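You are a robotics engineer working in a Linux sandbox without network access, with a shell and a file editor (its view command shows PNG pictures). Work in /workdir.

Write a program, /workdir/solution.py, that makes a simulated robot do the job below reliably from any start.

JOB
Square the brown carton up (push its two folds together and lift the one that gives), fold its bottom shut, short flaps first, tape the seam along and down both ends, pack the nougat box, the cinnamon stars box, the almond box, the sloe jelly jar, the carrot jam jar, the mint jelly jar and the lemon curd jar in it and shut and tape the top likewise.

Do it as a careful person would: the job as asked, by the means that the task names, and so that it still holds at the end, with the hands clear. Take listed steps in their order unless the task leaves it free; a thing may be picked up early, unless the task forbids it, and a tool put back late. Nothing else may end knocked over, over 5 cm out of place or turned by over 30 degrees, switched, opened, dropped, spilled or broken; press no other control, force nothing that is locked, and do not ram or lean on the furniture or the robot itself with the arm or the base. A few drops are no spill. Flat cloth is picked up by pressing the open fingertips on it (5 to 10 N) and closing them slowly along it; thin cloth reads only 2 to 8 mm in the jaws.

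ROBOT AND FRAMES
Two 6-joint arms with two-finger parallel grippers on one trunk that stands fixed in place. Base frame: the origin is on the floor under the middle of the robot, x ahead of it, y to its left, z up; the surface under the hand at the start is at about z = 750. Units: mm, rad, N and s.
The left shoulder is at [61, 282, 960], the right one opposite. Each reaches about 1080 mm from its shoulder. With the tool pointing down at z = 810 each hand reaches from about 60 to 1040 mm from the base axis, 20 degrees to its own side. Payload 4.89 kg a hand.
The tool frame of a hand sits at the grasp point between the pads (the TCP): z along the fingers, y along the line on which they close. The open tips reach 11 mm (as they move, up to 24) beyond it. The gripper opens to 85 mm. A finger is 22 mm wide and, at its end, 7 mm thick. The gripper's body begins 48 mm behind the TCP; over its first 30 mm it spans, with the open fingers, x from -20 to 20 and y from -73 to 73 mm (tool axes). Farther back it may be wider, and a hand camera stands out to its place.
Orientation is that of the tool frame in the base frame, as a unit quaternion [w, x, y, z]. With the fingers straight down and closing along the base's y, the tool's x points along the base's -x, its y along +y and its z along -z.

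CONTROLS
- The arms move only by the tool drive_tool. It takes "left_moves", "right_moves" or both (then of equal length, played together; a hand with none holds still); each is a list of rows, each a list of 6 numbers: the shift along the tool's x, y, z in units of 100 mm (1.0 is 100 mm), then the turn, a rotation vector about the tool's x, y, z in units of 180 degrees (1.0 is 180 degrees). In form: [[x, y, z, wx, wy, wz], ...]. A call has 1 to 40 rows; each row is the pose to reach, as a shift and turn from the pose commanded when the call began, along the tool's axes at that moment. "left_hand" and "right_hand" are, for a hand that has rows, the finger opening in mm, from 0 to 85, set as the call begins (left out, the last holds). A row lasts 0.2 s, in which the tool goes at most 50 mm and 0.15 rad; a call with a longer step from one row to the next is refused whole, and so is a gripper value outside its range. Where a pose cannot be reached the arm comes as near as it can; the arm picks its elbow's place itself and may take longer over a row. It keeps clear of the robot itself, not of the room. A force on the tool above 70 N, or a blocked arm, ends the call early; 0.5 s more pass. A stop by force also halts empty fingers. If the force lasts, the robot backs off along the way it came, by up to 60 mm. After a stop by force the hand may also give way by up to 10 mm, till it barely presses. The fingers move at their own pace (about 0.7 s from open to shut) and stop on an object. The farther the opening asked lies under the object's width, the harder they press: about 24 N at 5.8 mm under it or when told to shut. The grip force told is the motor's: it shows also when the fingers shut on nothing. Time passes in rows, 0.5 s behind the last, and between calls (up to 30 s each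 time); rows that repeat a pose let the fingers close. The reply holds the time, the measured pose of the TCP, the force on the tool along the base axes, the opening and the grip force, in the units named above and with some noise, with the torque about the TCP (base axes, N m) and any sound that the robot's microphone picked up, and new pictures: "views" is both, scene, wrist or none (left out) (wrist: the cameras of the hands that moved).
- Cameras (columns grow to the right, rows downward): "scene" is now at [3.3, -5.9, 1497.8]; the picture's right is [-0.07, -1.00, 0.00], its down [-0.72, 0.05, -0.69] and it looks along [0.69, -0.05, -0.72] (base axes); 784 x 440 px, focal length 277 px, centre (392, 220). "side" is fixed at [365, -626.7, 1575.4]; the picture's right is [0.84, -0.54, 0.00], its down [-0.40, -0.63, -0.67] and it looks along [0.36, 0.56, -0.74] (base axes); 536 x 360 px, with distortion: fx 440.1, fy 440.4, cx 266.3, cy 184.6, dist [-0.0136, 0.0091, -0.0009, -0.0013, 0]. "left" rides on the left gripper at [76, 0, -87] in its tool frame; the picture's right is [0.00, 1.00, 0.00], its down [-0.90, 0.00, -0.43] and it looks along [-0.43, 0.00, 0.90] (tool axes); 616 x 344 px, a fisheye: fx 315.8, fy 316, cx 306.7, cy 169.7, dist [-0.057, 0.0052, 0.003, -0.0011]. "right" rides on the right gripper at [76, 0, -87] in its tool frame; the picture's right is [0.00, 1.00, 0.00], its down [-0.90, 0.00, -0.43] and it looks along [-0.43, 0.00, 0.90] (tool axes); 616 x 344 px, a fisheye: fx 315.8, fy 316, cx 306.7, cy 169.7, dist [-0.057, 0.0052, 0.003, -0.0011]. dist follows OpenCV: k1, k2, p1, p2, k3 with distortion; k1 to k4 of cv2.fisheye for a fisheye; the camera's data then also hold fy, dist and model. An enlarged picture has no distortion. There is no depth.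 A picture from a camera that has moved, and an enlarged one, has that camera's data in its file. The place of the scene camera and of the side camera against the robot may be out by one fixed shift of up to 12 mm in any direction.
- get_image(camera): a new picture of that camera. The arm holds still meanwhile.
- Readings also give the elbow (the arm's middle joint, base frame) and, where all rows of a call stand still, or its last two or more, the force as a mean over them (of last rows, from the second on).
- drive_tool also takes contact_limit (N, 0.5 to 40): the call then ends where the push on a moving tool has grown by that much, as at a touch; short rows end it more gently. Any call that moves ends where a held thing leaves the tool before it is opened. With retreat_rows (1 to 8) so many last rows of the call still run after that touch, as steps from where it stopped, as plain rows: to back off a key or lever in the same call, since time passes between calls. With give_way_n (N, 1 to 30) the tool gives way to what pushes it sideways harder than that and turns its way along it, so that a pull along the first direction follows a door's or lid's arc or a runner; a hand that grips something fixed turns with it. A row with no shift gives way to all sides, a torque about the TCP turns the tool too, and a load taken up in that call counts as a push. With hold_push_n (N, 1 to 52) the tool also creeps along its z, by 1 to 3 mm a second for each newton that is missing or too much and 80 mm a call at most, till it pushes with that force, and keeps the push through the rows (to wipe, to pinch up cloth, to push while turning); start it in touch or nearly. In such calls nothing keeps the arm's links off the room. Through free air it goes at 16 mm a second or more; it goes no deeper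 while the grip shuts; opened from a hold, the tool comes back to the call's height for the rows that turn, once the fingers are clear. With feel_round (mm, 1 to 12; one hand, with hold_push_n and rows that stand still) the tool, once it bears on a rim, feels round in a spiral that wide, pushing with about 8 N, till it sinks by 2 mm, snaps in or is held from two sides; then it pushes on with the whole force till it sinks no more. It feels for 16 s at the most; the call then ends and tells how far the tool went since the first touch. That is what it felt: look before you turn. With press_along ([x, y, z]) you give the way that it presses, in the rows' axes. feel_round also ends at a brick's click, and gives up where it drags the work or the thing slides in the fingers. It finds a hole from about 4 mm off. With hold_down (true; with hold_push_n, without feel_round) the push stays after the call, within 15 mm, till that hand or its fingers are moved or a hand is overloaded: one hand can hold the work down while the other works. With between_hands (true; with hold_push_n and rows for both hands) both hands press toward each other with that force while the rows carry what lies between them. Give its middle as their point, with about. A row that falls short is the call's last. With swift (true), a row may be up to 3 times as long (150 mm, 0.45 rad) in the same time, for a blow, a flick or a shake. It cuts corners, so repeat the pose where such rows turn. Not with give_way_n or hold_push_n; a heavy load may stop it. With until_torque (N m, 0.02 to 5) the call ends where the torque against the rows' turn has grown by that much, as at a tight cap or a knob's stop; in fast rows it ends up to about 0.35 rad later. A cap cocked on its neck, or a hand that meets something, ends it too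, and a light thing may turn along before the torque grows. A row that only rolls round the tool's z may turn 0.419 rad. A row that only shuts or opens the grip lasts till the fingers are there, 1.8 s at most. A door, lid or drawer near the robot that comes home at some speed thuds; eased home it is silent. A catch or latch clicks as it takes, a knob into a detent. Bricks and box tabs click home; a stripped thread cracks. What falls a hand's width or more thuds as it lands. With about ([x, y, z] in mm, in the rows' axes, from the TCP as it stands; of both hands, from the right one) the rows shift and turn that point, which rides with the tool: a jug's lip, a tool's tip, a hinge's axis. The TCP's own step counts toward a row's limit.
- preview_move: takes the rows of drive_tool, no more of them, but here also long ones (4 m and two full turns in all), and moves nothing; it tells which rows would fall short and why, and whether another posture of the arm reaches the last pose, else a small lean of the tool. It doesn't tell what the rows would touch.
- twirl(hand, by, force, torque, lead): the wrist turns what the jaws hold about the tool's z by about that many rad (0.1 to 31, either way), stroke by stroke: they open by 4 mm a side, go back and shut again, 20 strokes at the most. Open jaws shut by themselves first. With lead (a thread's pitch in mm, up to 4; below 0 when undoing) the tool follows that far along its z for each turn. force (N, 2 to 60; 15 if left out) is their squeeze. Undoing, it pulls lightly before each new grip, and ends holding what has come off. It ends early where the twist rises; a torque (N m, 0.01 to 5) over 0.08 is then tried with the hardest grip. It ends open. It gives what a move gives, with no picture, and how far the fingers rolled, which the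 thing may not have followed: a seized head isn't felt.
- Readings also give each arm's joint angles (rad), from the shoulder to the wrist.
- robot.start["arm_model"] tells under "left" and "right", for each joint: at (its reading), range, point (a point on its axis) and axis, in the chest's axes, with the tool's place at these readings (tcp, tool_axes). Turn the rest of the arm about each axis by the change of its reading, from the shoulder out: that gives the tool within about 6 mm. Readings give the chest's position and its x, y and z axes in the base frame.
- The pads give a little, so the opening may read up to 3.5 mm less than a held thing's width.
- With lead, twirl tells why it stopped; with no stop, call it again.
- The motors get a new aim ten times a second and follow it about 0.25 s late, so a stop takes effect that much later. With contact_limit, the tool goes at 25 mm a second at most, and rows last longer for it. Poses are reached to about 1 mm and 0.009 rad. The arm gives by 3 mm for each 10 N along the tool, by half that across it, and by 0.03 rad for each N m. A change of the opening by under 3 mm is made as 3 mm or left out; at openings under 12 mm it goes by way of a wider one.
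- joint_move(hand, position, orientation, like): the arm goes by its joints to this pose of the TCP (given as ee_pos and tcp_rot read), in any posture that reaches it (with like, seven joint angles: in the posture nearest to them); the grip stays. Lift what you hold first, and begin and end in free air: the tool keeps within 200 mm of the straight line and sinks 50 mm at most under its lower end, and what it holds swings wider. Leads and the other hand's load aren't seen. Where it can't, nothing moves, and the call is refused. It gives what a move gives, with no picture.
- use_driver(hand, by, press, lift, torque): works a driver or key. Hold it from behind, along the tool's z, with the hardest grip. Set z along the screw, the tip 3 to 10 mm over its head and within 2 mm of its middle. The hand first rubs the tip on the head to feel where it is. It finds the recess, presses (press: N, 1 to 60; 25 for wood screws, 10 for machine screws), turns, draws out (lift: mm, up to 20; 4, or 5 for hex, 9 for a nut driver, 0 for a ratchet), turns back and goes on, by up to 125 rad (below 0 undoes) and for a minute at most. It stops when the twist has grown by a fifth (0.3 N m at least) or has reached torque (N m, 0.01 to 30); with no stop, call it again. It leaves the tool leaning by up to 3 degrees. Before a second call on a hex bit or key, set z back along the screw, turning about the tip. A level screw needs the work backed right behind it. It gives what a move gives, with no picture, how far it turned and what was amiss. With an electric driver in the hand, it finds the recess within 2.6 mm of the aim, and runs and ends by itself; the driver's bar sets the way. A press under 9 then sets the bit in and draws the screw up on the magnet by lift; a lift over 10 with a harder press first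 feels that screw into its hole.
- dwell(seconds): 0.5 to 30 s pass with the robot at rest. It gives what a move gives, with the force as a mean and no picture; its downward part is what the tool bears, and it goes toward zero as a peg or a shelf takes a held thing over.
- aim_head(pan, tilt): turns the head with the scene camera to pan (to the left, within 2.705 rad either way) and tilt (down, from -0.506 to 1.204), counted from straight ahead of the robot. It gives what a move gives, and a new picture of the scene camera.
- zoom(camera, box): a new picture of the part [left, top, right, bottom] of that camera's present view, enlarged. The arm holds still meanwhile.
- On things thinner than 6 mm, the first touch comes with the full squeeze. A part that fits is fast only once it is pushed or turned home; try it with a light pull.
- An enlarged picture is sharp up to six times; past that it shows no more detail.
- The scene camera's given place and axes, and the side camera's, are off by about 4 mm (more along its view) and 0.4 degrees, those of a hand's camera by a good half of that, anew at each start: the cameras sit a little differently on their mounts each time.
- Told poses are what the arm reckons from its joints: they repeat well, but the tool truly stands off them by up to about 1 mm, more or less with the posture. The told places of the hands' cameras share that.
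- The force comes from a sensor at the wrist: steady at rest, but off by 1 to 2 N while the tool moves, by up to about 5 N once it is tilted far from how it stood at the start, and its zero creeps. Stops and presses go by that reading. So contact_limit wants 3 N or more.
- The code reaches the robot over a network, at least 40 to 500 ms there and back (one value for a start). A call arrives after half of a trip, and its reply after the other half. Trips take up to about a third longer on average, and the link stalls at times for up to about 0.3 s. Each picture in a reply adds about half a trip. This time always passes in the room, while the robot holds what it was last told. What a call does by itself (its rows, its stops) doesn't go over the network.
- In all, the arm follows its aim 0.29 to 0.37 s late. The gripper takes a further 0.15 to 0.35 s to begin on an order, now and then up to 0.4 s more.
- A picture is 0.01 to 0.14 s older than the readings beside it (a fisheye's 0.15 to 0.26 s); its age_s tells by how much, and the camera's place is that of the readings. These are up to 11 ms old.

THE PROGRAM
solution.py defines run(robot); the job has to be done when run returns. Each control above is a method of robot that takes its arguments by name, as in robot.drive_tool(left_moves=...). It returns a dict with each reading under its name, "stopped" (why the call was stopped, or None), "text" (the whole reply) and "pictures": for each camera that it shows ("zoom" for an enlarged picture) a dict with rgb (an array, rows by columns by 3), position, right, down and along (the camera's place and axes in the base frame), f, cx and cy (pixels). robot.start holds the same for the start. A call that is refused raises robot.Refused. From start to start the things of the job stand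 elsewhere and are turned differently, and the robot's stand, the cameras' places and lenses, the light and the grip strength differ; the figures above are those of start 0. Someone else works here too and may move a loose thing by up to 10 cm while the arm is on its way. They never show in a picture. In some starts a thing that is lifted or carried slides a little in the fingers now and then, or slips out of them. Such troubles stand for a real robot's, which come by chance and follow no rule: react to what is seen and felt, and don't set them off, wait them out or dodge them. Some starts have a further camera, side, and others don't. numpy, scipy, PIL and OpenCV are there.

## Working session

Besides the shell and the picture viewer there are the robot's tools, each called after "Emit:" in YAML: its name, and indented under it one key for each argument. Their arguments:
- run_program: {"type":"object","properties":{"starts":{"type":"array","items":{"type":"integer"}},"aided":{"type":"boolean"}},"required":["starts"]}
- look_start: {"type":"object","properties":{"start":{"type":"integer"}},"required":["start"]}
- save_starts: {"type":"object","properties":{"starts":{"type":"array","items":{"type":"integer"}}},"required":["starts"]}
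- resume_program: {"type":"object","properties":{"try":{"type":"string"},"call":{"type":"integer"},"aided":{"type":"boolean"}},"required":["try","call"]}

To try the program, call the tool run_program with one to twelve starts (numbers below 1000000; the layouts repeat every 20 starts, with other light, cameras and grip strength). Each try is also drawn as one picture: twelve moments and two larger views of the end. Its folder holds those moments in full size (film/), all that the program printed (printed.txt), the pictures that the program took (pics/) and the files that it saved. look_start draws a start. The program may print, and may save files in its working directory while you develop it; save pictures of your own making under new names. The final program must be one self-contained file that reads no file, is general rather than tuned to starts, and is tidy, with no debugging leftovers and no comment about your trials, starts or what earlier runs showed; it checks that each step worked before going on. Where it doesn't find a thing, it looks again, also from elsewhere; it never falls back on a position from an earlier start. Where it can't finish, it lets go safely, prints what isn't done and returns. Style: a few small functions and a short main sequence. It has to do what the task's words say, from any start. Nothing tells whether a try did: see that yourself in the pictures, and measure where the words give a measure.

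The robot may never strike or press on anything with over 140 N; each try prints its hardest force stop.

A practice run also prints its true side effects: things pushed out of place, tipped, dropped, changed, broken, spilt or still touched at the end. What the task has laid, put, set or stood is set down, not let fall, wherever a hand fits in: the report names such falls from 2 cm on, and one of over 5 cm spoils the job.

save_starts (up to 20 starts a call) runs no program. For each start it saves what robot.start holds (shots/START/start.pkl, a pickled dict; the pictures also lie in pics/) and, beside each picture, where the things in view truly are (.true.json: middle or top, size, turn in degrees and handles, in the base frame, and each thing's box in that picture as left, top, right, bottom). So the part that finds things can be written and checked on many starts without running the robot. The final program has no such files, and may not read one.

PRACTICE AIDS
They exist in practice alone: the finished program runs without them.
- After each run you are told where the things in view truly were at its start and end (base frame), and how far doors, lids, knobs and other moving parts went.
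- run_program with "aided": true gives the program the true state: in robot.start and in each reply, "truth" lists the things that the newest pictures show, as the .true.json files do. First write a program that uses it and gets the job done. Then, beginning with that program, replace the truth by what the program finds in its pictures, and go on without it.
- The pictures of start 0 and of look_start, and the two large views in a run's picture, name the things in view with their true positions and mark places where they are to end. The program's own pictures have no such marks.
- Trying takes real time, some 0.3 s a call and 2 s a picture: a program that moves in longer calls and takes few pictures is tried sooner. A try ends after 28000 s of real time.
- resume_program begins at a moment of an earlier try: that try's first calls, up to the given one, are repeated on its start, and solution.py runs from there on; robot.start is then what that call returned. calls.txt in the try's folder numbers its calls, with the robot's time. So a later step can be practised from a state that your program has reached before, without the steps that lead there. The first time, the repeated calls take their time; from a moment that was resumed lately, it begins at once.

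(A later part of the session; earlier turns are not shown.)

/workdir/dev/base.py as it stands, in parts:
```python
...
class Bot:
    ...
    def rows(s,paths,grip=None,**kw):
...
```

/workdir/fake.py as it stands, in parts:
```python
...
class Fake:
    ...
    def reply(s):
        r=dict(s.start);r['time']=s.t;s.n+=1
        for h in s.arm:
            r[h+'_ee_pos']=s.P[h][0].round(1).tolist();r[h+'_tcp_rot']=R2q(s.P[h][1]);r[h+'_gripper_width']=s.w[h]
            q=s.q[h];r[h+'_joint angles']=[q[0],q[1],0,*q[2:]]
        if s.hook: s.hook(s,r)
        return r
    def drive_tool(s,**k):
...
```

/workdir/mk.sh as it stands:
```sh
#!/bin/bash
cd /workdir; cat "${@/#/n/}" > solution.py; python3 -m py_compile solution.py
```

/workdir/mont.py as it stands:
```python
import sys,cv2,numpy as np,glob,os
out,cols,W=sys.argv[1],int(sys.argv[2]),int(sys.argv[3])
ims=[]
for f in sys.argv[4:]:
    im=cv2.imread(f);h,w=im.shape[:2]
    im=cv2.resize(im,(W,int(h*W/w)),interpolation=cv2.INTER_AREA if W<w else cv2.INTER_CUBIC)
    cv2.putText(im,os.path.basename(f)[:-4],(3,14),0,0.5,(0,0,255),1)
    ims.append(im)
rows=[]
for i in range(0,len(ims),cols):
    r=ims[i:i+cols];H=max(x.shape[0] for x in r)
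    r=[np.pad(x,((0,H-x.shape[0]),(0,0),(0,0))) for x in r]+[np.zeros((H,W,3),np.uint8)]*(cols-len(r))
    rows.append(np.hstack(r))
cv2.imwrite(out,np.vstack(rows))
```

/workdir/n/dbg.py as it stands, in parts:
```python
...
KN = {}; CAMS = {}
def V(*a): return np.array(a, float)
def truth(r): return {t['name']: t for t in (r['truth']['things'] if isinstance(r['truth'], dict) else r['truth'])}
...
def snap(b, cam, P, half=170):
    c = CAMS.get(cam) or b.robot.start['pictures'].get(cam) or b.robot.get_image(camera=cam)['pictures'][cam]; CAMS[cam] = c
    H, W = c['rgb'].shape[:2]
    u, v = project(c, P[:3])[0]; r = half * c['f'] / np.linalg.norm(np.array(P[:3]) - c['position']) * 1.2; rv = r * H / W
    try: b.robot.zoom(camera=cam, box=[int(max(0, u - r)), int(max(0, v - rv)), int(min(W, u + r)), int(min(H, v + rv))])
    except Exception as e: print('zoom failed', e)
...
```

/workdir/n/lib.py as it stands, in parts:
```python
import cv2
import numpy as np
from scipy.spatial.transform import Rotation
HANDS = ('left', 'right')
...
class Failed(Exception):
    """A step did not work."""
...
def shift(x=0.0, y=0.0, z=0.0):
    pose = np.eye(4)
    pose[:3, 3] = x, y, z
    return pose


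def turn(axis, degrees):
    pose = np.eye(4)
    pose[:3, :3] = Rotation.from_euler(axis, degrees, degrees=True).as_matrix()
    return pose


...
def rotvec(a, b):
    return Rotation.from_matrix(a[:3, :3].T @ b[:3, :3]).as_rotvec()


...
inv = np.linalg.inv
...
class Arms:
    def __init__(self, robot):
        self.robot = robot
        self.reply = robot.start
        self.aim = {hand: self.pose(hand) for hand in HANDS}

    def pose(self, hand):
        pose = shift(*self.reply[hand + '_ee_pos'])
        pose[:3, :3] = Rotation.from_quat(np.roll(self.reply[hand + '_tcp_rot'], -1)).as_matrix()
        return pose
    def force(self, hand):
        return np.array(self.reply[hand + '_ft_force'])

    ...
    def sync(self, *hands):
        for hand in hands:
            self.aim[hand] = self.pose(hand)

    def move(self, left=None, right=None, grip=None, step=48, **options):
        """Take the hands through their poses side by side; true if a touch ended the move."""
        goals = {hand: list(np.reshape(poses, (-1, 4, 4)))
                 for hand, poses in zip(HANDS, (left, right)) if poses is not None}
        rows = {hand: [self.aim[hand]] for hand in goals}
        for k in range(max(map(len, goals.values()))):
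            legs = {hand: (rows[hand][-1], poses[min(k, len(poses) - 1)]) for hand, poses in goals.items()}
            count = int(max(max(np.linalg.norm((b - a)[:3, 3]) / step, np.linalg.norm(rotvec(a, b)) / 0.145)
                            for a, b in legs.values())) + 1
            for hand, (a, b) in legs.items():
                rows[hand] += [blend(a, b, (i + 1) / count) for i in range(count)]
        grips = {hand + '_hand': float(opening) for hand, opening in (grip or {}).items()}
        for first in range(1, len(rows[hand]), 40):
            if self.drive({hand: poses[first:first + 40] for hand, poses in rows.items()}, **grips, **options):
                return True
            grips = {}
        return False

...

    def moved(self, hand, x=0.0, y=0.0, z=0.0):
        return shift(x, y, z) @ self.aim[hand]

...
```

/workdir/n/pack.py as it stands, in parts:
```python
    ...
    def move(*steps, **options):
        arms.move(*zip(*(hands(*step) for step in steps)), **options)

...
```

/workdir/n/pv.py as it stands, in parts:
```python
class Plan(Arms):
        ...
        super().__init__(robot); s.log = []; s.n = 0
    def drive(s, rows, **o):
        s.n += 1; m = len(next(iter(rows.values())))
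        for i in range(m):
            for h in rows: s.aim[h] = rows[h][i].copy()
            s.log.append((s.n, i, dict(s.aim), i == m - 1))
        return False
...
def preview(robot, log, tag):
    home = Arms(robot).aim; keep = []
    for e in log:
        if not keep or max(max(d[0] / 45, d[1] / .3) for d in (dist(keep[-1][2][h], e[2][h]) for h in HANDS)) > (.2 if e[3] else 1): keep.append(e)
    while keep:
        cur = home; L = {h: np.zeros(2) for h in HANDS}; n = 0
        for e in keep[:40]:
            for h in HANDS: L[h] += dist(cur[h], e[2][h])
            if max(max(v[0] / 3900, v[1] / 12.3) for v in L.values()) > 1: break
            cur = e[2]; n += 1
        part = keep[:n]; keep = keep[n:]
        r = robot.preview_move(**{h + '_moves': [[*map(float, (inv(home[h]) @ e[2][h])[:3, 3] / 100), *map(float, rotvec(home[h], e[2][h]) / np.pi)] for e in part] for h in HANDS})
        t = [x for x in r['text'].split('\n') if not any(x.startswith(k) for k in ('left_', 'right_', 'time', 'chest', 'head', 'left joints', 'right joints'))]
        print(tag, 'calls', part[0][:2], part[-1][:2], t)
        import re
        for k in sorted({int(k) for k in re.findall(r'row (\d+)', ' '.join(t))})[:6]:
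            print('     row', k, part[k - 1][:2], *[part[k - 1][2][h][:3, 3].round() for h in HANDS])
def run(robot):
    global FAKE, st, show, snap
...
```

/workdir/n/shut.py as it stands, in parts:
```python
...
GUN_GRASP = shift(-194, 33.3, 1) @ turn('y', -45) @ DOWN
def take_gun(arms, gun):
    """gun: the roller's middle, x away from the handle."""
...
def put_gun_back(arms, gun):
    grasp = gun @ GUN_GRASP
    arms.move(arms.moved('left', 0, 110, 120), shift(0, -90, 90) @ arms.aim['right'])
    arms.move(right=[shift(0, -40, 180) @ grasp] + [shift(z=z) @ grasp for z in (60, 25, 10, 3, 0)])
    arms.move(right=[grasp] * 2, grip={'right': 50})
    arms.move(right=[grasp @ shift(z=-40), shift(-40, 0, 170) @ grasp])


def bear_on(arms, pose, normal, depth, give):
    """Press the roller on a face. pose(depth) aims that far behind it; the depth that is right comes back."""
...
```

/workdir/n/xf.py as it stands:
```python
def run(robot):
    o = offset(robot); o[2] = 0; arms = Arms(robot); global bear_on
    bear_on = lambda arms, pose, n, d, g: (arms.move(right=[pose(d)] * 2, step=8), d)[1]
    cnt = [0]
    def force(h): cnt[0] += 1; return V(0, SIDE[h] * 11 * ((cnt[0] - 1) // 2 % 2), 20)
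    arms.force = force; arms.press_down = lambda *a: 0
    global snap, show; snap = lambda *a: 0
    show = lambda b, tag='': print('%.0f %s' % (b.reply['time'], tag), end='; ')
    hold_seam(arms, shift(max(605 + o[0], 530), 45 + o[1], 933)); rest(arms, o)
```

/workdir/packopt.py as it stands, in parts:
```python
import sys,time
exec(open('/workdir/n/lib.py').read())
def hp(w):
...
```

Emit:
resume_program:
  try: "021_start14"
  call: 28
  aided: true

```text
start 14: the program ran to its end; ended at 114 s after 21 calls; force stops 0; side effects: pc gun is still touched; picture: runs/025_start14/film.png
truly, at the start (base frame, mm): brown carton middle [649.0, 102.0, 764.0], turned -90.0 degrees; nougat box middle [612.0, -365.0, 792.0], turned 34.0 degrees; brown carton inside top [607.0, 102.0, 838.0], turned -90.0 degrees; cinnamon stars box middle [745.0, -366.0, 792.0], turned -90.0 degrees; almond box middle [811.0, -367.0, 792.0], turned -90.0 degrees; sloe jelly jar middle [827.0, 370.0, 794.0], turned 162.0 degrees; carrot jam jar middle [615.0, 295.0, 794.0], turned -74.0 degrees; mint jelly jar middle [539.0, 282.0, 794.0], turned 78.0 degrees; lemon curd jar middle [718.0, 270.0, 794.0], turned -20.0 degrees; red tape gun middle [651.0, -240.0, 791.0], turned 3.0 degrees; brown carton right bottom flap middle [567.0, -76.0, 766.0], turned to -0.0 degrees (shut 90.0, open 0.0); brown carton left wall middle [649.0, 134.0, 770.0], turned to 2.0 degrees (shut 90.0, open 0.0); brown carton left top flap middle [730.0, 134.0, 770.0], turned to 0.0 degrees (shut 90.0, open 0.0); brown carton back bottom flap middle [563.0, -43.0, 773.0], turned to 0.0 degrees (shut 90.0, open 0.0); brown carton right wall middle [648.0, -76.0, 766.0], turned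 to 2.0 degrees (shut 90.0, open 0.0); brown carton left bottom flap middle [568.0, 135.0, 770.0], turned to 0.0 degrees (shut 90.0, open 0.0)
truly, at the end (base frame, mm): brown carton middle [598.0, -61.0, 883.0], turned -4.0 degrees; nougat box middle [612.0, -365.0, 792.0], turned 34.0 degrees; brown carton inside top [603.0, 13.0, 926.0], turned -4.0 degrees; cinnamon stars box middle [745.0, -366.0, 792.0], turned -90.0 degrees; almond box middle [811.0, -367.0, 792.0], turned -90.0 degrees; sloe jelly jar middle [827.0, 370.0, 794.0], turned 162.0 degrees; carrot jam jar middle [615.0, 295.0, 794.0], turned -74.0 degrees; mint jelly jar middle [539.0, 282.0, 794.0], turned 78.0 degrees; lemon curd jar middle [718.0, 270.0, 794.0], turned -20.0 degrees; red tape gun middle [412.0, -40.0, 1098.0], turned -5.0 degrees; brown carton back bottom flap middle [605.0, 51.0, 931.0], turned to 90.3 degrees (shut 90.0, open 0.0); brown carton right bottom flap middle [672.0, 9.0, 928.0], turned to 90.0 degrees (shut 90.0, open 0.0); brown carton back wall middle [607.0, 87.0, 883.0], turned to 90.1 degrees (shut 90.0, open 0.0); brown carton right wall middle [709.0, 7.0, 883.0], turned to 89.9 degrees (shut 90.0, open 0.0); brown carton front bottom flap middle [600.0, -24.0, 931.0], turned to 90.3 degrees (shut 90.0, open 0.0); brown carton left bottom flap middle [533.0, 18.0, 928.0], turned to 90.0 degrees (shut 90.0, open 0.0)
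truly, parts that move: brown carton right bottom flap turns from 90 (shut) to 0 (open) degrees: -0 at the start, -0 to 90 on the way, 90 at the end; brown carton left wall turns from 90 (shut) to 0 (open) degrees: 2 at the start, 2 to 89.9 on the way, 89.9 at the end; brown carton left top flap turns from 90 (shut) to 0 (open) degrees: 0 at the start, -0.7 to 0 on the way, -0.7 at the end; brown carton back bottom flap turns from 90 (shut) to 0 (open) degrees: 0 at the start, 0 to 90.3 on the way, 90.3 at the end; brown carton right wall turns from 90 (shut) to 0 (open) degrees: 2 at the start, 2 to 89.9 on the way, 89.9 at the end; brown carton left bottom flap turns from 90 (shut) to 0 (open) degrees: 0 at the start, 0 to 90 on the way, 90 at the end; brown carton front bottom flap turns from 90 (shut) to 0 (open) degrees: 90.3 at the start, 90.3 to 90.3 on the way, 90.3 at the end; brown carton back wall turns from 90 (shut) to 0 (open) degrees: 90.2 at the start, 90.1 to 90.2 on the way, 90.1 at the end
gun t=82.7 w=74 L [529.8, 13.8, 953.7] F[1.8, 0.5, 17.0] w58.1 | R [599.9, -299.5, 972.0] F[-3.5, 0.4, -6.8] w22.0 | 
      carton[596, -68, 883] y-5 t90 carton inside[602, 6, 926] y-5 t lbf=90 lw=90 red tape gun[650, -280, 970] y3.0 t1 Kbf=90 fbf=90 Kw=90 rbf=90
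 bear 11.0 6.4 t=89.8 w=139 L [529.7, 14.3, 953.7] F[1.3, -0.5, 17.0] w58.1 | R [766.5, -10.1, 1075.3] F[5.0, 3.3, -2.3] w22.0 | ['heard: rip']
wall t=91.5 w=155 L [529.0, 14.2, 953.8] F[-0.3, 0.0, 17.4] w58.5 | R [766.1, -10.6, 1117.4] F[3.7, 2.4, -3.6] w22.0 | ['heard: rip']
 bear 5.0 6.3 t=95.3 w=192 L [529.4, 14.2, 953.8] F[1.2, -0.1, 16.8] w58.1 | R [637.7, 1.3, 1130.0] F[-3.0, 3.5, 3.0] w22.0 | ['heard: rip']
top t=97.1 w=210 L [529.4, 14.3, 953.8] F[1.8, -0.3, 16.5] w58.1 | R [568.2, 7.1, 1128.9] F[-1.3, 3.0, 4.0] w22.0 | ['heard: rip']
round t=106.9 w=303 L [684.7, 32.0, 957.1] F[-2.8, -0.5, 21.0] w0.0 | R [334.9, 28.3, 1063.8] F[-3.1, 3.5, -3.6] w22.0 | ['heard: rip, rip']
 bear 8.0 4.9 t=108.3 w=316 L [685.6, 31.8, 957.0] F[1.0, -1.5, 21.1] w0.0 | R [347.1, 27.4, 1065.0] F[-8.0, 3.5, -3.9] w22.0 | ['heard: rip']
cut t=111.1 w=341 L [685.8, 31.8, 957.0] F[1.9, -1.5, 20.8] w0.0 | R [395.6, 23.4, 1056.1] F[-10.2, 4.1, -3.0] w22.4 | ['heard: rip, snap']
FAILED stopped in row 3 (left hand): the held thing left the tool; the commanded pose is now the measured one t=113.6 w=362 L [685.3, 108.1, 1030.5] F[0.0, -1.0, -0.3] w0.0 | R [367.3, -36.7, 1128.6] F[-2.1, 4.0, -3.9] w22.4 | ['stopped in row 3 (left hand): the held thing left the tool; the commanded pose is now the measured one']
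      carton[598, -61, 883] y-4 t90 carton inside[603, 13, 926] y-4 t red tape gun[412, -40, 1098] y-5.0 t90 Kbf=90 rbf=90 Kw=90 rw=90 fbf=90 lbf=90
```

```bash
cd /workdir; python3 mont.py v/a.png 3 500 runs/025_start14/pics/*zoom.png; cat > pr.py <<'E'
import sys,re
"compact view of a printed.txt"
for l in open(sys.argv[1]).read().split('\n')[int(sys.argv[2]) if len(sys.argv)>2 else 0:int(sys.argv[3]) if len(sys.argv)>3 else None]:
    l=re.sub(r'(\d+)\.\d(?=[,\]])',lambda m:m.group(0) if len(m.group(1))<3 else m.group(1),l).replace(', ',',')
    l=re.sub(r' (lw|rw|Kw)=(90|89|91)\b','',l);l=re.sub(r'carton\[[^t]*t\d* ','',l);l=re.sub(r' w=\d+','',l)
    print(l.replace('carton inside','in').replace('red tape gun','gun')[:230])
E
python3 pr.py runs/025_start14/printed.txt
```

```text
gun t=82.7 L [529,13.8,953] F[1.8,0.5,17.0] w58.1 | R [599,-299,972] F[-3.5,0.4,-6.8] w22.0 | 
      in[602,6,926] y-5 t lbf=90 gun[650,-280,970] y3.0 t1 Kbf=90 fbf=90 rbf=90
 bear 11.0 6.4 t=89.8 L [529,14.3,953] F[1.3,-0.5,17.0] w58.1 | R [766,-10.1,1075] F[5.0,3.3,-2.3] w22.0 | ['heard: rip']
wall t=91.5 L [529,14.2,953] F[-0.3,0.0,17.4] w58.5 | R [766,-10.6,1117] F[3.7,2.4,-3.6] w22.0 | ['heard: rip']
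 bear 5.0 6.3 t=95.3 L [529,14.2,953] F[1.2,-0.1,16.8] w58.1 | R [637,1.3,1130] F[-3.0,3.5,3.0] w22.0 | ['heard: rip']
top t=97.1 L [529,14.3,953] F[1.8,-0.3,16.5] w58.1 | R [568,7.1,1128] F[-1.3,3.0,4.0] w22.0 | ['heard: rip']
round t=106.9 L [684,32.0,957] F[-2.8,-0.5,21.0] w0.0 | R [334,28.3,1063] F[-3.1,3.5,-3.6] w22.0 | ['heard: rip,rip']
 bear 8.0 4.9 t=108.3 L [685,31.8,957] F[1.0,-1.5,21.1] w0.0 | R [347,27.4,1065] F[-8.0,3.5,-3.9] w22.0 | ['heard: rip']
cut t=111.1 L [685,31.8,957] F[1.9,-1.5,20.8] w0.0 | R [395,23.4,1056] F[-10.2,4.1,-3.0] w22.4 | ['heard: rip,snap']
FAILED stopped in row 3 (left hand): the held thing left the tool; the commanded pose is now the measured one t=113.6 L [685,108,1030] F[0.0,-1.0,-0.3] w0.0 | R [367,-36.7,1128] F[-2.1,4.0,-3.9] w22.4 | ['stopped in row 3 (left ha
      in[603,13,926] y-4 t gun[412,-40,1098] y-5.0 t90 Kbf=90 rbf=90 fbf=90 lbf=90
```

```bash
cd /workdir; python3 - <<'E'
s=open('n/lib.py').read()
a=s.index("        grips = {hand + '_hand'");b=s.index("    def moved(")
s=s[:a]+'''        options.update({hand + '_hand': float(opening) for hand, opening in (grip or {}).items()})
        return any(self.drive({hand: poses[first:first + 40] for hand, poses in rows.items()}, options)
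                   for first in range(1, len(rows[hand]), 40))

    def drive(self, rows, options):
        moves = {hand + '_moves': [[*map(float, (inv(self.aim[hand]) @ pose)[:3, 3] / 100),
                                    *map(float, rotvec(self.aim[hand], pose) / np.pi)] for pose in poses]
                 for hand, poses in rows.items()}
        self.reply = self.robot.drive_tool(**moves, **options)
        self.heard += ' '.join(re.findall('heard: .*', self.reply['text']))
        stopped = self.reply['stopped'] or ('a pose was out of reach' if 'out of reach' in self.reply['text'] else '')
        if not stopped or 'as much as was asked' in stopped:
            for hand, poses in rows.items():
                self.aim[hand] = poses[-1].copy()
                if stopped:
                    self.aim[hand][:3, 3] = self.reply[hand + '_ee_pos']
            return bool(stopped)
        self.sync(*rows)
        parted = re.search(r'row (\\d+) \\((\\w+) hand\\): the held thing left', stopped)
        if parted and parted[2] != self.carrying:      # fingertips that only pressed on something came off it
            return self.move(**{hand: poses[int(parted[1]) - 1:] for hand, poses in rows.items()}, **options)
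        raise Failed(stopped)

'''+s[b:]
s=s.replace("import cv2\n","import re\n\nimport cv2\n").replace("for hand in HANDS}\n\n    def pose","for hand in HANDS}\n        self.carrying = None\n        self.heard = ''\n\n    def pose")
open('n/lib.py','w').write(s)
s=open('n/pv.py').read().replace("def drive(s, rows, **o)","def drive(s, rows, o)");open('n/pv.py','w').write(s)
s=open('n/shut.py').read()
s=s.replace("arms.move(arms.moved('left', 0, 110, 120), shift(0, -90, 90) @ arms.aim['right'])","arms.move([arms.moved('left', z=12), arms.moved('left', 0, 110, 120)], [arms.aim['right'], arms.moved('right', 0, -90, 90)])")
open('n/shut.py','w').write(s)
E
./mk.sh lib.py dbg.py open.py shut.py pack.py x2.py xf.py; python3 fake.py 14 | tail -c 100; ./mk.sh lib.py dbg.py open.py shut.py pack.py x2.py
```

```text
32 held; 240 gun; 248 wall; 254 top; 263 round; 268 cut; 278 end; time 278.23999999999984 calls 112
```

Emit:
resume_program:
  try: "021_start14"
  call: 28
  aided: true

```text
start 14: the program ran to its end; ended at 156 s after 45 calls; force stops 0; side effects: none; picture: runs/026_start14/film.png
truly, at the start (base frame, mm): brown carton middle [649.0, 102.0, 764.0], turned -90.0 degrees; nougat box middle [612.0, -365.0, 792.0], turned 34.0 degrees; brown carton inside top [607.0, 102.0, 838.0], turned -90.0 degrees; cinnamon stars box middle [745.0, -366.0, 792.0], turned -90.0 degrees; almond box middle [811.0, -367.0, 792.0], turned -90.0 degrees; sloe jelly jar middle [827.0, 370.0, 794.0], turned 162.0 degrees; carrot jam jar middle [615.0, 295.0, 794.0], turned -74.0 degrees; mint jelly jar middle [539.0, 282.0, 794.0], turned 78.0 degrees; lemon curd jar middle [718.0, 270.0, 794.0], turned -20.0 degrees; red tape gun middle [651.0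, -240.0, 791.0], turned 3.0 degrees; brown carton right bottom flap middle [567.0, -76.0, 766.0], turned to -0.0 degrees (shut 90.0, open 0.0); brown carton left wall middle [649.0, 134.0, 770.0], turned to 2.0 degrees (shut 90.0, open 0.0); brown carton left top flap middle [730.0, 134.0, 770.0], turned to 0.0 degrees (shut 90.0, open 0.0); brown carton back bottom flap middle [563.0, -43.0, 773.0], turned to 0.0 degrees (shut 90.0, open 0.0); brown carton right wall middle [648.0, -76.0, 766.0], turned to 2.0 degrees (shut 90.0, open 0.0); brown carton left bottom flap middle [568.0, 135.0, 770.0], turned to 0.0 degrees (shut 90.0, open 0.0)
truly, at the end (base frame, mm): brown carton middle [598.0, -64.0, 812.0], turned 180.0 degrees; nougat box middle [612.0, -365.0, 792.0], turned 34.0 degrees; cinnamon stars box middle [745.0, -366.0, 792.0], turned -90.0 degrees; almond box middle [811.0, -367.0, 792.0], turned -90.0 degrees; sloe jelly jar middle [827.0, 370.0, 794.0], turned 162.0 degrees; carrot jam jar middle [615.0, 295.0, 794.0], turned -74.0 degrees; mint jelly jar middle [539.0, 282.0, 794.0], turned 78.0 degrees; lemon curd jar middle [718.0, 270.0, 794.0], turned -20.0 degrees; brown carton front top flap middle [598.0, -64.0, 897.0], turned to 0.1 degrees (shut 90.0, open 0.0); brown carton back top flap middle [598.0, 84.0, 897.0], turned to 0.8 degrees (shut 90.0, open 0.0); brown carton back wall middle [598.0, 84.0, 812.0], turned to 90.2 degrees (shut 90.0, open 0.0); brown carton left top flap middle [706.0, 10.0, 893.0], turned to -0.7 degrees (shut 90.0, open 0.0); brown carton right top flap middle [491.0, 10.0, 893.0], turned to 0.1 degrees (shut 90.0, open 0.0); red tape gun middle [651.0, -239.0, 791.0], turned 3.0 degrees; brown carton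 back bottom flap middle [598.0, 47.0, 764.0], turned to 90.3 degrees (shut 90.0, open 0.0); brown carton front bottom flap middle [598.0, -27.0, 764.0], turned to 90.2 degrees (shut 90.0, open 0.0)
truly, parts that move: brown carton right bottom flap turns from 90 (shut) to 0 (open) degrees: -0 at the start, -0 to 90 on the way, 89.9 at the end; brown carton left wall turns from 90 (shut) to 0 (open) degrees: 2 at the start, 2 to 89.9 on the way, 89.8 at the end; brown carton left top flap turns from 90 (shut) to 0 (open) degrees: 0 at the start, -0.7 to 0 on the way, -0.7 at the end; brown carton back bottom flap turns from 90 (shut) to 0 (open) degrees: 0 at the start, 0 to 90.3 on the way, 90.3 at the end; brown carton right wall turns from 90 (shut) to 0 (open) degrees: 2 at the start, 2 to 89.9 on the way, 89.9 at the end; brown carton left bottom flap turns from 90 (shut) to 0 (open) degrees: 0 at the start, 0 to 90 on the way, 89.9 at the end; brown carton front bottom flap turns from 90 (shut) to 0 (open) degrees: 90.3 at the start, 90.1 to 90.3 on the way, 90.2 at the end; brown carton back wall turns from 90 (shut) to 0 (open) degrees: 90.2 at the start, 90.1 to 90.2 on the way, 90.2 at the end
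, -0.3, 16.7] w58.1 | R [636.9, 1.3, 1130.4] F[-2.8, 3.6, 3.7] w22.0 | 
top t=97.0 w=178 L [529.3, 13.7, 953.8] F[1.1, 0.2, 16.7] w58.1 | R [568.0, 7.3, 1129.5] F[-1.3, 3.1, 3.5] w22.0 | 
round t=106.8 w=252 L [684.9, 31.8, 957.0] F[-3.0, -0.6, 21.6] w0.0 | R [334.7, 28.3, 1064.1] F[-2.7, 2.9, -3.8] w22.0 | ['heard: rip, rip']
 bear 8.0 3.9 t=108.3 w=265 L [685.4, 31.8, 957.2] F[-0.7, -0.8, 21.3] w0.0 | R [347.2, 27.5, 1064.5] F[-6.5, 3.7, -3.9] w22.0 | 
 bear 10.4 5.7 t=109.5 w=277 L [685.8, 31.8, 957.2] F[0.8, -1.1, 21.2] w0.0 | R [349.0, 27.8, 1065.2] F[-8.4, 3.6, -3.8] w22.0 | ['heard: rip']
cut t=112.3 w=300 L [686.0, 31.5, 957.2] F[2.3, -1.4, 20.9] w0.0 | R [397.0, 22.7, 1055.5] F[-9.7, 4.1, -3.5] w22.4 | ['heard: rip, snap']
taped t=125.4 w=394 L [684.4, 141.6, 1071.8] F[0.3, -0.7, -0.4] w0.0 | R [559.6, -259.4, 962.0] F[-3.3, 0.8, -2.0] w49.8 | 
      carton[596, -66, 883] y-4 t90 carton inside[602, 8, 926] y-4 t Kbf=90 rbf=90 red tape gun[651, -239, 791] y3.0 t0 Kw=90 fbf=90 rw=90 lbf=90
 squeeze -2.0 5.5 t=133.3 w=427 L [600.2, 105.7, 878.5] F[1.6, 4.2, 0.9] w44.8 | R [585.6, -88.3, 878.5] F[-3.6, -3.4, -0.4] w44.8 | 
 squeeze -3.2 8.5 t=134.5 w=439 L [600.2, 105.5, 878.6] F[1.0, 7.2, 0.3] w44.8 | R [585.7, -88.1, 878.5] F[-4.0, -6.4, -0.3] w44.8 | 
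turned t=138.1 w=468 L [604.2, 107.0, 888.5] F[-0.4, 11.8, -0.4] w44.8 | R [604.0, -87.0, 887.7] F[0.6, -9.6, 2.2] w45.2 | 
      carton[609, -64, 878] y137 t90 Kw=90 fbf=90 Kbf=90 lbf=90 rbf=90 lw=90
set t=139.9 w=482 L [604.1, 107.0, 880.9] F[-0.5, 10.6, 0.9] w45.2 | R [604.2, -87.0, 880.3] F[0.5, -8.6, 2.1] w45.2 | 
 squeeze -2.0 7.2 t=146.2 w=514 L [589.8, 107.1, 876.3] F[0.9, 5.6, 0.7] w44.8 | R [589.5, -87.1, 876.4] F[-3.1, -4.3, -0.3] w44.8 | 
turned t=149.8 w=541 L [604.5, 106.8, 839.8] F[-0.3, 9.6, -1.0] w44.8 | R [603.9, -87.2, 838.4] F[0.8, -7.4, 2.3] w44.8 | 
      carton[598, -64, 819] y180 t90 Kw=90 fbf=90 Kbf=90 lbf=90 rbf=90
set t=151.7 w=555 L [603.9, 106.6, 832.0] F[-0.6, 8.7, 1.5] w44.8 | R [604.3, -87.4, 831.5] F[0.1, -7.3, 4.3] w44.8 | 
over t=154.9 w=568 L [598.8, 157.3, 1002.1] F[-0.4, -0.5, -0.5] w44.8 | R [598.8, -137.6, 1002.8] F[-0.3, 3.2, 0.9] w44.8 | 
      carton[598, -64, 812] y180 t90 Kw=90 red tape gun[651, -239, 791] y3.0 t0 Kbf=90 fbf=90
FAILED not upright t=154.9 w=570 L [598.8, 157.3, 1002.1] F[-0.4, -0.5, -0.5] w44.8 | R [598.8, -137.6, 1002.8] F[-0.3, 3.2, 0.9] w44.8 | 
      carton[598, -64, 812] y180 t90 Kw=90 red tape gun[651, -239, 791] y3.0 t0 Kbf=90 fbf=90
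```

```bash
cd /workdir; python3 mont.py v/a.png 3 500 runs/026_start14/pics/*zoom.png; python3 pr.py runs/026_start14/printed.txt 9 | cut -c1-170
```

```text
cut t=112.3 L [686,31.5,957] F[2.3,-1.4,20.9] w0.0 | R [397,22.7,1055] F[-9.7,4.1,-3.5] w22.4 | ['heard: rip,snap']
taped t=125.4 L [684,141,1071] F[0.3,-0.7,-0.4] w0.0 | R [559,-259,962] F[-3.3,0.8,-2.0] w49.8 | 
      in[602,8,926] y-4 t Kbf=90 rbf=90 gun[651,-239,791] y3.0 t0 fbf=90 lbf=90
 squeeze -2.0 5.5 t=133.3 L [600,105,878] F[1.6,4.2,0.9] w44.8 | R [585,-88.3,878] F[-3.6,-3.4,-0.4] w44.8 | 
 squeeze -3.2 8.5 t=134.5 L [600,105,878] F[1.0,7.2,0.3] w44.8 | R [585,-88.1,878] F[-4.0,-6.4,-0.3] w44.8 | 
turned t=138.1 L [604,107,888] F[-0.4,11.8,-0.4] w44.8 | R [604,-87.0,887] F[0.6,-9.6,2.2] w45.2 | 
      fbf=90 Kbf=90 lbf=90 rbf=90
set t=139.9 L [604,107,880] F[-0.5,10.6,0.9] w45.2 | R [604,-87.0,880] F[0.5,-8.6,2.1] w45.2 | 
 squeeze -2.0 7.2 t=146.2 L [589,107,876] F[0.9,5.6,0.7] w44.8 | R [589,-87.1,876] F[-3.1,-4.3,-0.3] w44.8 | 
turned t=149.8 L [604,106,839] F[-0.3,9.6,-1.0] w44.8 | R [603,-87.2,838] F[0.8,-7.4,2.3] w44.8 | 
      fbf=90 Kbf=90 lbf=90 rbf=90
set t=151.7 L [603,106,832] F[-0.6,8.7,1.5] w44.8 | R [604,-87.4,831] F[0.1,-7.3,4.3] w44.8 | 
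over t=154.9 L [598,157,1002] F[-0.4,-0.5,-0.5] w44.8 | R [598,-137,1002] F[-0.3,3.2,0.9] w44.8 | 
      gun[651,-239,791] y3.0 t0 Kbf=90 fbf=90
FAILED not upright t=154.9 L [598,157,1002] F[-0.4,-0.5,-0.5] w44.8 | R [598,-137,1002] F[-0.3,3.2,0.9] w44.8 | 
      gun[651,-239,791] y3.0 t0 Kbf=90 fbf=90
```

```bash
cd /workdir; python3 pr.py runs/026_start14/printed.txt 0 9 | cut -c1-170; sed -n 28,100p runs/026_start14/calls.txt | awk '{printf "%s:%s:%s ", $1,$2,substr($4,1,1)}'
```

```text
gun t=83.0 L [529,14.0,953] F[1.9,-1.5,17.0] w58.1 | R [599,-298,972] F[-4.1,0.3,-6.5] w22.0 | 
      in[602,6,926] y-5 t lbf=90 gun[651,-279,970] y3.0 t1 Kbf=90 fbf=90 rbf=90
 bear 11.0 6.2 t=89.9 L [529,13.9,953] F[1.1,0.3,16.9] w58.5 | R [766,-10.2,1075] F[5.1,3.5,-2.5] w22.0 | 
wall t=91.5 L [528,13.7,953] F[-0.8,0.4,17.6] w58.5 | R [765,-10.2,1117] F[3.9,3.1,-3.6] w22.0 | ['heard: rip']
 bear 5.0 7.0 t=95.1 L [529,13.7,953] F[1.3,-0.3,16.7] w58.1 | R [636,1.3,1130] F[-2.8,3.6,3.7] w22.0 | 
top t=97.0 L [529,13.7,953] F[1.1,0.2,16.7] w58.1 | R [568,7.3,1129] F[-1.3,3.1,3.5] w22.0 | 
round t=106.8 L [684,31.8,957] F[-3.0,-0.6,21.6] w0.0 | R [334,28.3,1064] F[-2.7,2.9,-3.8] w22.0 | ['heard: rip,rip']
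 bear 8.0 3.9 t=108.3 L [685,31.8,957] F[-0.7,-0.8,21.3] w0.0 | R [347,27.5,1064] F[-6.5,3.7,-3.9] w22.0 | 
 bear 10.4 5.7 t=109.5 L [685,31.8,957] F[0.8,-1.1,21.2] w0.0 | R [349,27.8,1065] F[-8.4,3.6,-3.8] w22.0 | ['heard: rip']
28:73.8:g 29:77.3:d 30:78.9:d 31:80.9:d 32:83.0:d 33:83.2:g 34:88.3:d 35:89.9:d 36:91.5:d 37:93.7:d 38:95.1:d 39:97.0:d 40:100.4:d 41:102.8:d 42:106.8:d 43:108.3:d 44:109.5:d 45:112.3:d 46:113.5:d 47:115.1:d 48:116.3:d 49:121.1:d 50:123.8:d 51:125.4:d 52:125.5:z 53:125.7:g 54:126.0:z 55:126.2:g 56:130.2:d 57:131.7:d 58:133.3:d 59:134.5:d 60:138.1:d 61:138.2:g 62:139.9:d 63:141.2:d 64:144.6:d 65:146.2:d 66:149.8:d 67:150.0:g 68:151.7:d 69:152.9:d 70:154.9:d 71:155.0:g 72:155.3:g 73:155.5:z 
```

View /workdir/v/a.png

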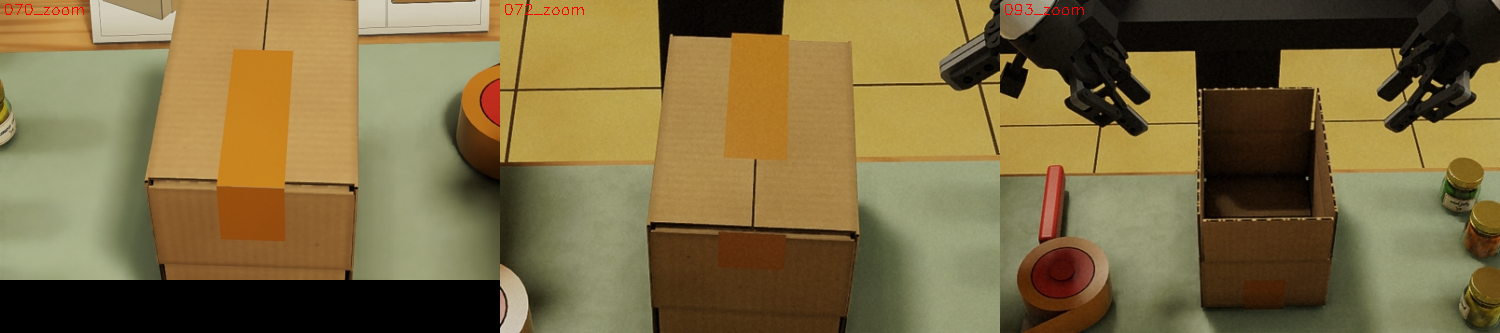

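```bash
cd /workdir; cat > n/x3.py <<'E'
def run(robot):
    arms = Arms(robot); KN.update(truth(robot.start)); arms.aim['left'][2, 3] -= 4
    top = shift(602, 7, 933) @ turn('z', -5)
    take_gun(arms, shift(796, -282, 791) @ turn('z', 3))
    global show
    def show(b, tag): print(tag, 'F', b.force('right').tolist(), b.heard.replace('heard: ', ''), end=' | '); b.heard = ''
    def roller(along, up, lean): return top @ shift(along, 0, up) @ turn('y', lean) @ turn('x', 90) @ GUN_GRASP
    def roll(tag, *points): arms.move(right=[roller(*point) for point in points]); show(arms, tag)
    ahead, upward = top[:3, 0], top[:3, 2]
    arms.move(right=[shift(y=-90) @ roller(130, 60, 60)])
    for name in 'ABCEA':
        print('\n', name, end=': '); L = 96
        roll('ready', (140, 20, 85), (132, -48, L), (132, -48, L))
        far = 121 - bear_on(arms, lambda depth: roller(121 - depth, -48, L), ahead, 11, 1.5)
        roll('wall', *((far, up, L) for up in (-37, -26, -15, -5)))
        if name == 'A': roll('corner', (far + 3, 2, 92), (far + 8, 10, 86), (far + 5, 16, 79), (far - 3, 17, 71), *[(far - 12, 17, 62)] * 2)
        if name == 'B':
            roll('off', (far + 15, -5, L)); roll('off more', (far + 21, -5, L)); roll('up', (far + 18, 18, 86)); roll('over', (far - 12, 18, 62), (far - 12, 18, 62))
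        if name == 'C':
            roll('up', (far + 1, 4, L)); roll('up', (far + 3, 12, 90)); roll('up', (far + 3, 20, 84)); roll('high', (far, 28, 75)); roll('over', (far - 12, 22, 62), (far - 12, 18, 62))
        if name == 'E':
            roll('corner', (far + 1, 1, 88), (far + 1, 6, 82), (far - 2, 8.5, 76), (far - 7, 8, 70), (far - 12, 7, 62))
        else: bear_on(arms, lambda depth: roller(far - 12, 12 - depth, 62), upward, 5, 0.8)
        roll('top', (88, 6.5, 62), (74, 6.5, 62), (58, 6.5, 62))
        for up in (25, 45, 65, 85, 105, 130):
            roll('lift%d' % up, (58, up, 62))
            if 'snap' in arms.reply['text']: break
        snap(arms, 'side', top[:3, 3] + V(90, 0, -10), 80)
        roll('back', (130, 40, 75))
E
./mk.sh lib.py dbg.py open.py shut.py pack.py x3.py
```

```text
(no output)
```

Emit:
resume_program:
  try: "021_start14"
  call: 28
  aided: true

```text
start 14: the program ran to its end; ended at 181 s after 77 calls; force stops 0; side effects: pc carton back bottom is still touched; pc carton front bottom is still touched; pc gun is still touched; picture: runs/027_start14/film.png
truly, at the start (base frame, mm): brown carton middle [649.0, 102.0, 764.0], turned -90.0 degrees; nougat box middle [612.0, -365.0, 792.0], turned 34.0 degrees; brown carton inside top [607.0, 102.0, 838.0], turned -90.0 degrees; cinnamon stars box middle [745.0, -366.0, 792.0], turned -90.0 degrees; almond box middle [811.0, -367.0, 792.0], turned -90.0 degrees; sloe jelly jar middle [827.0, 370.0, 794.0], turned 162.0 degrees; carrot jam jar middle [615.0, 295.0, 794.0], turned -74.0 degrees; mint jelly jar middle [539.0, 282.0, 794.0], turned 78.0 degrees; lemon curd jar middle [718.0, 270.0, 794.0], turned -20.0 degrees; red tape gun middle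 [651.0, -240.0, 791.0], turned 3.0 degrees; brown carton right bottom flap middle [567.0, -76.0, 766.0], turned to -0.0 degrees (shut 90.0, open 0.0); brown carton left wall middle [649.0, 134.0, 770.0], turned to 2.0 degrees (shut 90.0, open 0.0); brown carton left top flap middle [730.0, 134.0, 770.0], turned to 0.0 degrees (shut 90.0, open 0.0); brown carton back bottom flap middle [563.0, -43.0, 773.0], turned to 0.0 degrees (shut 90.0, open 0.0); brown carton right wall middle [648.0, -76.0, 766.0], turned to 2.0 degrees (shut 90.0, open 0.0); brown carton left bottom flap middle [568.0, 135.0, 770.0], turned to 0.0 degrees (shut 90.0, open 0.0)
truly, at the end (base frame, mm): brown carton middle [595.0, -68.0, 883.0], turned -4.0 degrees; nougat box middle [612.0, -365.0, 792.0], turned 34.0 degrees; brown carton inside top [601.0, 6.0, 926.0], turned -4.0 degrees; cinnamon stars box middle [745.0, -366.0, 792.0], turned -90.0 degrees; almond box middle [811.0, -367.0, 792.0], turned -90.0 degrees; sloe jelly jar middle [827.0, 370.0, 794.0], turned 162.0 degrees; carrot jam jar middle [615.0, 295.0, 794.0], turned -74.0 degrees; mint jelly jar middle [539.0, 282.0, 794.0], turned 78.0 degrees; lemon curd jar middle [718.0, 270.0, 794.0], turned -20.0 degrees; brown carton left bottom flap middle [531.0, 12.0, 928.0], turned to 90.0 degrees (shut 90.0, open 0.0); brown carton left wall middle [495.0, 15.0, 883.0], turned to 89.9 degrees (shut 90.0, open 0.0); red tape gun middle [744.0, -6.0, 1123.0], turned -4.0 degrees; brown carton back bottom flap middle [604.0, 44.0, 931.0], turned to 90.3 degrees (shut 90.0, open 0.0); brown carton front bottom flap middle [598.0, -31.0, 931.0], turned to 90.3 degrees (shut 90.0, open 0.0); brown carton back wall middle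 [607.0, 81.0, 883.0], turned to 90.1 degrees (shut 90.0, open 0.0); brown carton right bottom flap middle [671.0, 1.0, 928.0], turned to 90.0 degrees (shut 90.0, open 0.0)
truly, parts that move: brown carton right bottom flap turns from 90 (shut) to 0 (open) degrees: -0 at the start, -0 to 90 on the way, 90 at the end; brown carton left wall turns from 90 (shut) to 0 (open) degrees: 2 at the start, 2 to 89.9 on the way, 89.9 at the end; brown carton left top flap turns from 90 (shut) to 0 (open) degrees: 0 at the start, -0.7 to 0 on the way, -0.7 at the end; brown carton back bottom flap turns from 90 (shut) to 0 (open) degrees: 0 at the start, 0 to 90.3 on the way, 90.3 at the end; brown carton right wall turns from 90 (shut) to 0 (open) degrees: 2 at the start, 2 to 2 on the way, 2 at the end; brown carton left bottom flap turns from 90 (shut) to 0 (open) degrees: 0 at the start, 0 to 90 on the way, 90 at the end; brown carton front bottom flap turns from 90 (shut) to 0 (open) degrees: 90.3 at the start, 90.3 to 90.3 on the way, 90.3 at the end; brown carton back wall turns from 90 (shut) to 0 (open) degrees: 90.2 at the start, 90.1 to 90.2 on the way, 90.1 at the end

 A: ready F [-0.9, 2.6, -2.5]  |  bear 11.0 5.7 F [4.9, 3.0, -2.2] rip | wall F [4.5, 3.0, -3.8] rip | corner F [-1.8, 3.2, -3.6]  |  bear 5.0 6.5 F [-3.2, 3.6, 2.9] rip | top F [-1.2, 3.3, 3.6] rip | lift25 F [-1.7, 3.7, -4.4]  | lift45 F [-1.8, 3.3, -3.7]  | lift65 F [-1.8, 3.4, -3.5]  | lift85 F [-1.7, 3.0, -4.5]  | lift105 F [-2.4, 3.5, -4.0] snap | back F [-1.8, 3.0, -4.0]  | 
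 B: ready F [-1.1, 3.2, -1.9]  |  bear 11.0 5.4 F [4.3, 3.1, -2.4] rip | wall F [4.4, 2.7, -4.2] rip | off F [-1.0, 3.1, -2.7]  | off more F [-1.1, 2.7, -2.5]  | up F [-0.3, 3.5, -2.7]  | over F [-1.3, 3.5, -3.9]  |  bear 5.0 7.8 F [-2.6, 3.8, 3.9] rip | top F [-1.2, 3.3, 3.7] rip | lift25 F [-2.2, 3.1, -4.1]  | lift45 F [-2.2, 2.7, -4.2]  | lift65 F [-2.6, 3.4, -4.2]  | lift85 F [-2.3, 3.3, -4.1]  | lift105 F [-2.0, 3.0, -3.9] snap | back F [-2.0, 2.9, -3.1]  | 
 C: ready F [-0.4, 3.4, -2.5]  |  bear 11.0 5.4 F [5.0, 3.3, -2.6] rip | wall F [4.6, 2.4, -3.8] rip | up F [0.8, 3.2, -0.5]  | up F [-0.4, 3.2, -3.0]  | up F [-0.9, 3.1, -2.6]  | high F [-0.7, 2.8, -2.9]  | over F [-1.4, 3.0, -3.3]  |  bear 5.0 6.6 F [-3.0, 4.0, 3.3] rip | top F [-1.2, 3.4, 4.3] rip | lift25 F [-2.5, 3.4, -3.5]  | lift45 F [-2.5, 3.1, -4.1]  | lift65 F [-2.0, 3.7, -4.2]  | lift85 F [-2.4, 3.0, -3.6]  | lift105 F [-2.0, 3.6, -4.1] snap | back F [-1.6, 3.6, -3.8]  | 
 E: ready F [-0.4, 3.4, -2.2]  |  bear 11.0 5.4 F [5.0, 3.3, -2.8] rip | wall F [4.1, 2.5, -3.9] rip | corner F [-1.7, 3.1, 3.4] rip | top F [-0.2, 3.7, 4.4] rip | lift25 F [-2.2, 3.2, -3.7]  | lift45 F [-1.9, 3.0, -3.9]  | lift65 F [-1.8, 3.2, -4.0]  | lift85 F [-2.2, 3.4, -4.4]  | lift105 F [-2.3, 3.2, -4.1] snap | back F [-2.1, 3.3, -3.7]  | 
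 A: ready F [-0.8, 3.0, -2.6]  |  bear 11.0 5.7 F [5.0, 3.9, -2.6] rip | wall F [3.9, 2.6, -3.5] rip | corner F [-1.9, 3.6, -3.5]  |  bear 5.0 7.3 F [-2.7, 3.7, 3.8] rip | top F [-1.2, 3.1, 4.7] rip | lift25 F [-1.8, 3.3, -3.9]  | lift45 F [-1.7, 3.5, -4.0]  | lift65 F [-2.2, 3.6, -3.6]  | lift85 F [-1.7, 3.2, -4.2]  | lift105 F [-1.9, 3.4, -3.7] snap | back F [-2.0, 3.8, -3.2]  |
```

```bash
cd /workdir; python3 mont.py v/a.png 3 400 runs/027_start14/pics/*zoom.png; sed 's/, /,/g' runs/027_start14/printed.txt
```

```text
 A: ready F [-0.9,2.6,-2.5]  |  bear 11.0 5.7 F [4.9,3.0,-2.2] rip | wall F [4.5,3.0,-3.8] rip | corner F [-1.8,3.2,-3.6]  |  bear 5.0 6.5 F [-3.2,3.6,2.9] rip | top F [-1.2,3.3,3.6] rip | lift25 F [-1.7,3.7,-4.4]  | lift45 F [-1.8,3.3,-3.7]  | lift65 F [-1.8,3.4,-3.5]  | lift85 F [-1.7,3.0,-4.5]  | lift105 F [-2.4,3.5,-4.0] snap | back F [-1.8,3.0,-4.0]  | 
 B: ready F [-1.1,3.2,-1.9]  |  bear 11.0 5.4 F [4.3,3.1,-2.4] rip | wall F [4.4,2.7,-4.2] rip | off F [-1.0,3.1,-2.7]  | off more F [-1.1,2.7,-2.5]  | up F [-0.3,3.5,-2.7]  | over F [-1.3,3.5,-3.9]  |  bear 5.0 7.8 F [-2.6,3.8,3.9] rip | top F [-1.2,3.3,3.7] rip | lift25 F [-2.2,3.1,-4.1]  | lift45 F [-2.2,2.7,-4.2]  | lift65 F [-2.6,3.4,-4.2]  | lift85 F [-2.3,3.3,-4.1]  | lift105 F [-2.0,3.0,-3.9] snap | back F [-2.0,2.9,-3.1]  | 
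 C: ready F [-0.4,3.4,-2.5]  |  bear 11.0 5.4 F [5.0,3.3,-2.6] rip | wall F [4.6,2.4,-3.8] rip | up F [0.8,3.2,-0.5]  | up F [-0.4,3.2,-3.0]  | up F [-0.9,3.1,-2.6]  | high F [-0.7,2.8,-2.9]  | over F [-1.4,3.0,-3.3]  |  bear 5.0 6.6 F [-3.0,4.0,3.3] rip | top F [-1.2,3.4,4.3] rip | lift25 F [-2.5,3.4,-3.5]  | lift45 F [-2.5,3.1,-4.1]  | lift65 F [-2.0,3.7,-4.2]  | lift85 F [-2.4,3.0,-3.6]  | lift105 F [-2.0,3.6,-4.1] snap | back F [-1.6,3.6,-3.8]  | 
 E: ready F [-0.4,3.4,-2.2]  |  bear 11.0 5.4 F [5.0,3.3,-2.8] rip | wall F [4.1,2.5,-3.9] rip | corner F [-1.7,3.1,3.4] rip | top F [-0.2,3.7,4.4] rip | lift25 F [-2.2,3.2,-3.7]  | lift45 F [-1.9,3.0,-3.9]  | lift65 F [-1.8,3.2,-4.0]  | lift85 F [-2.2,3.4,-4.4]  | lift105 F [-2.3,3.2,-4.1] snap | back F [-2.1,3.3,-3.7]  | 
 A: ready F [-0.8,3.0,-2.6]  |  bear 11.0 5.7 F [5.0,3.9,-2.6] rip | wall F [3.9,2.6,-3.5] rip | corner F [-1.9,3.6,-3.5]  |  bear 5.0 7.3 F [-2.7,3.7,3.8] rip | top F [-1.2,3.1,4.7] rip | lift25 F [-1.8,3.3,-3.9]  | lift45 F [-1.7,3.5,-4.0]  | lift65 F [-2.2,3.6,-3.6]  | lift85 F [-1.7,3.2,-4.2]  | lift105 F [-1.9,3.4,-3.7] snap | back F [-2.0,3.8,-3.2]  | 
```

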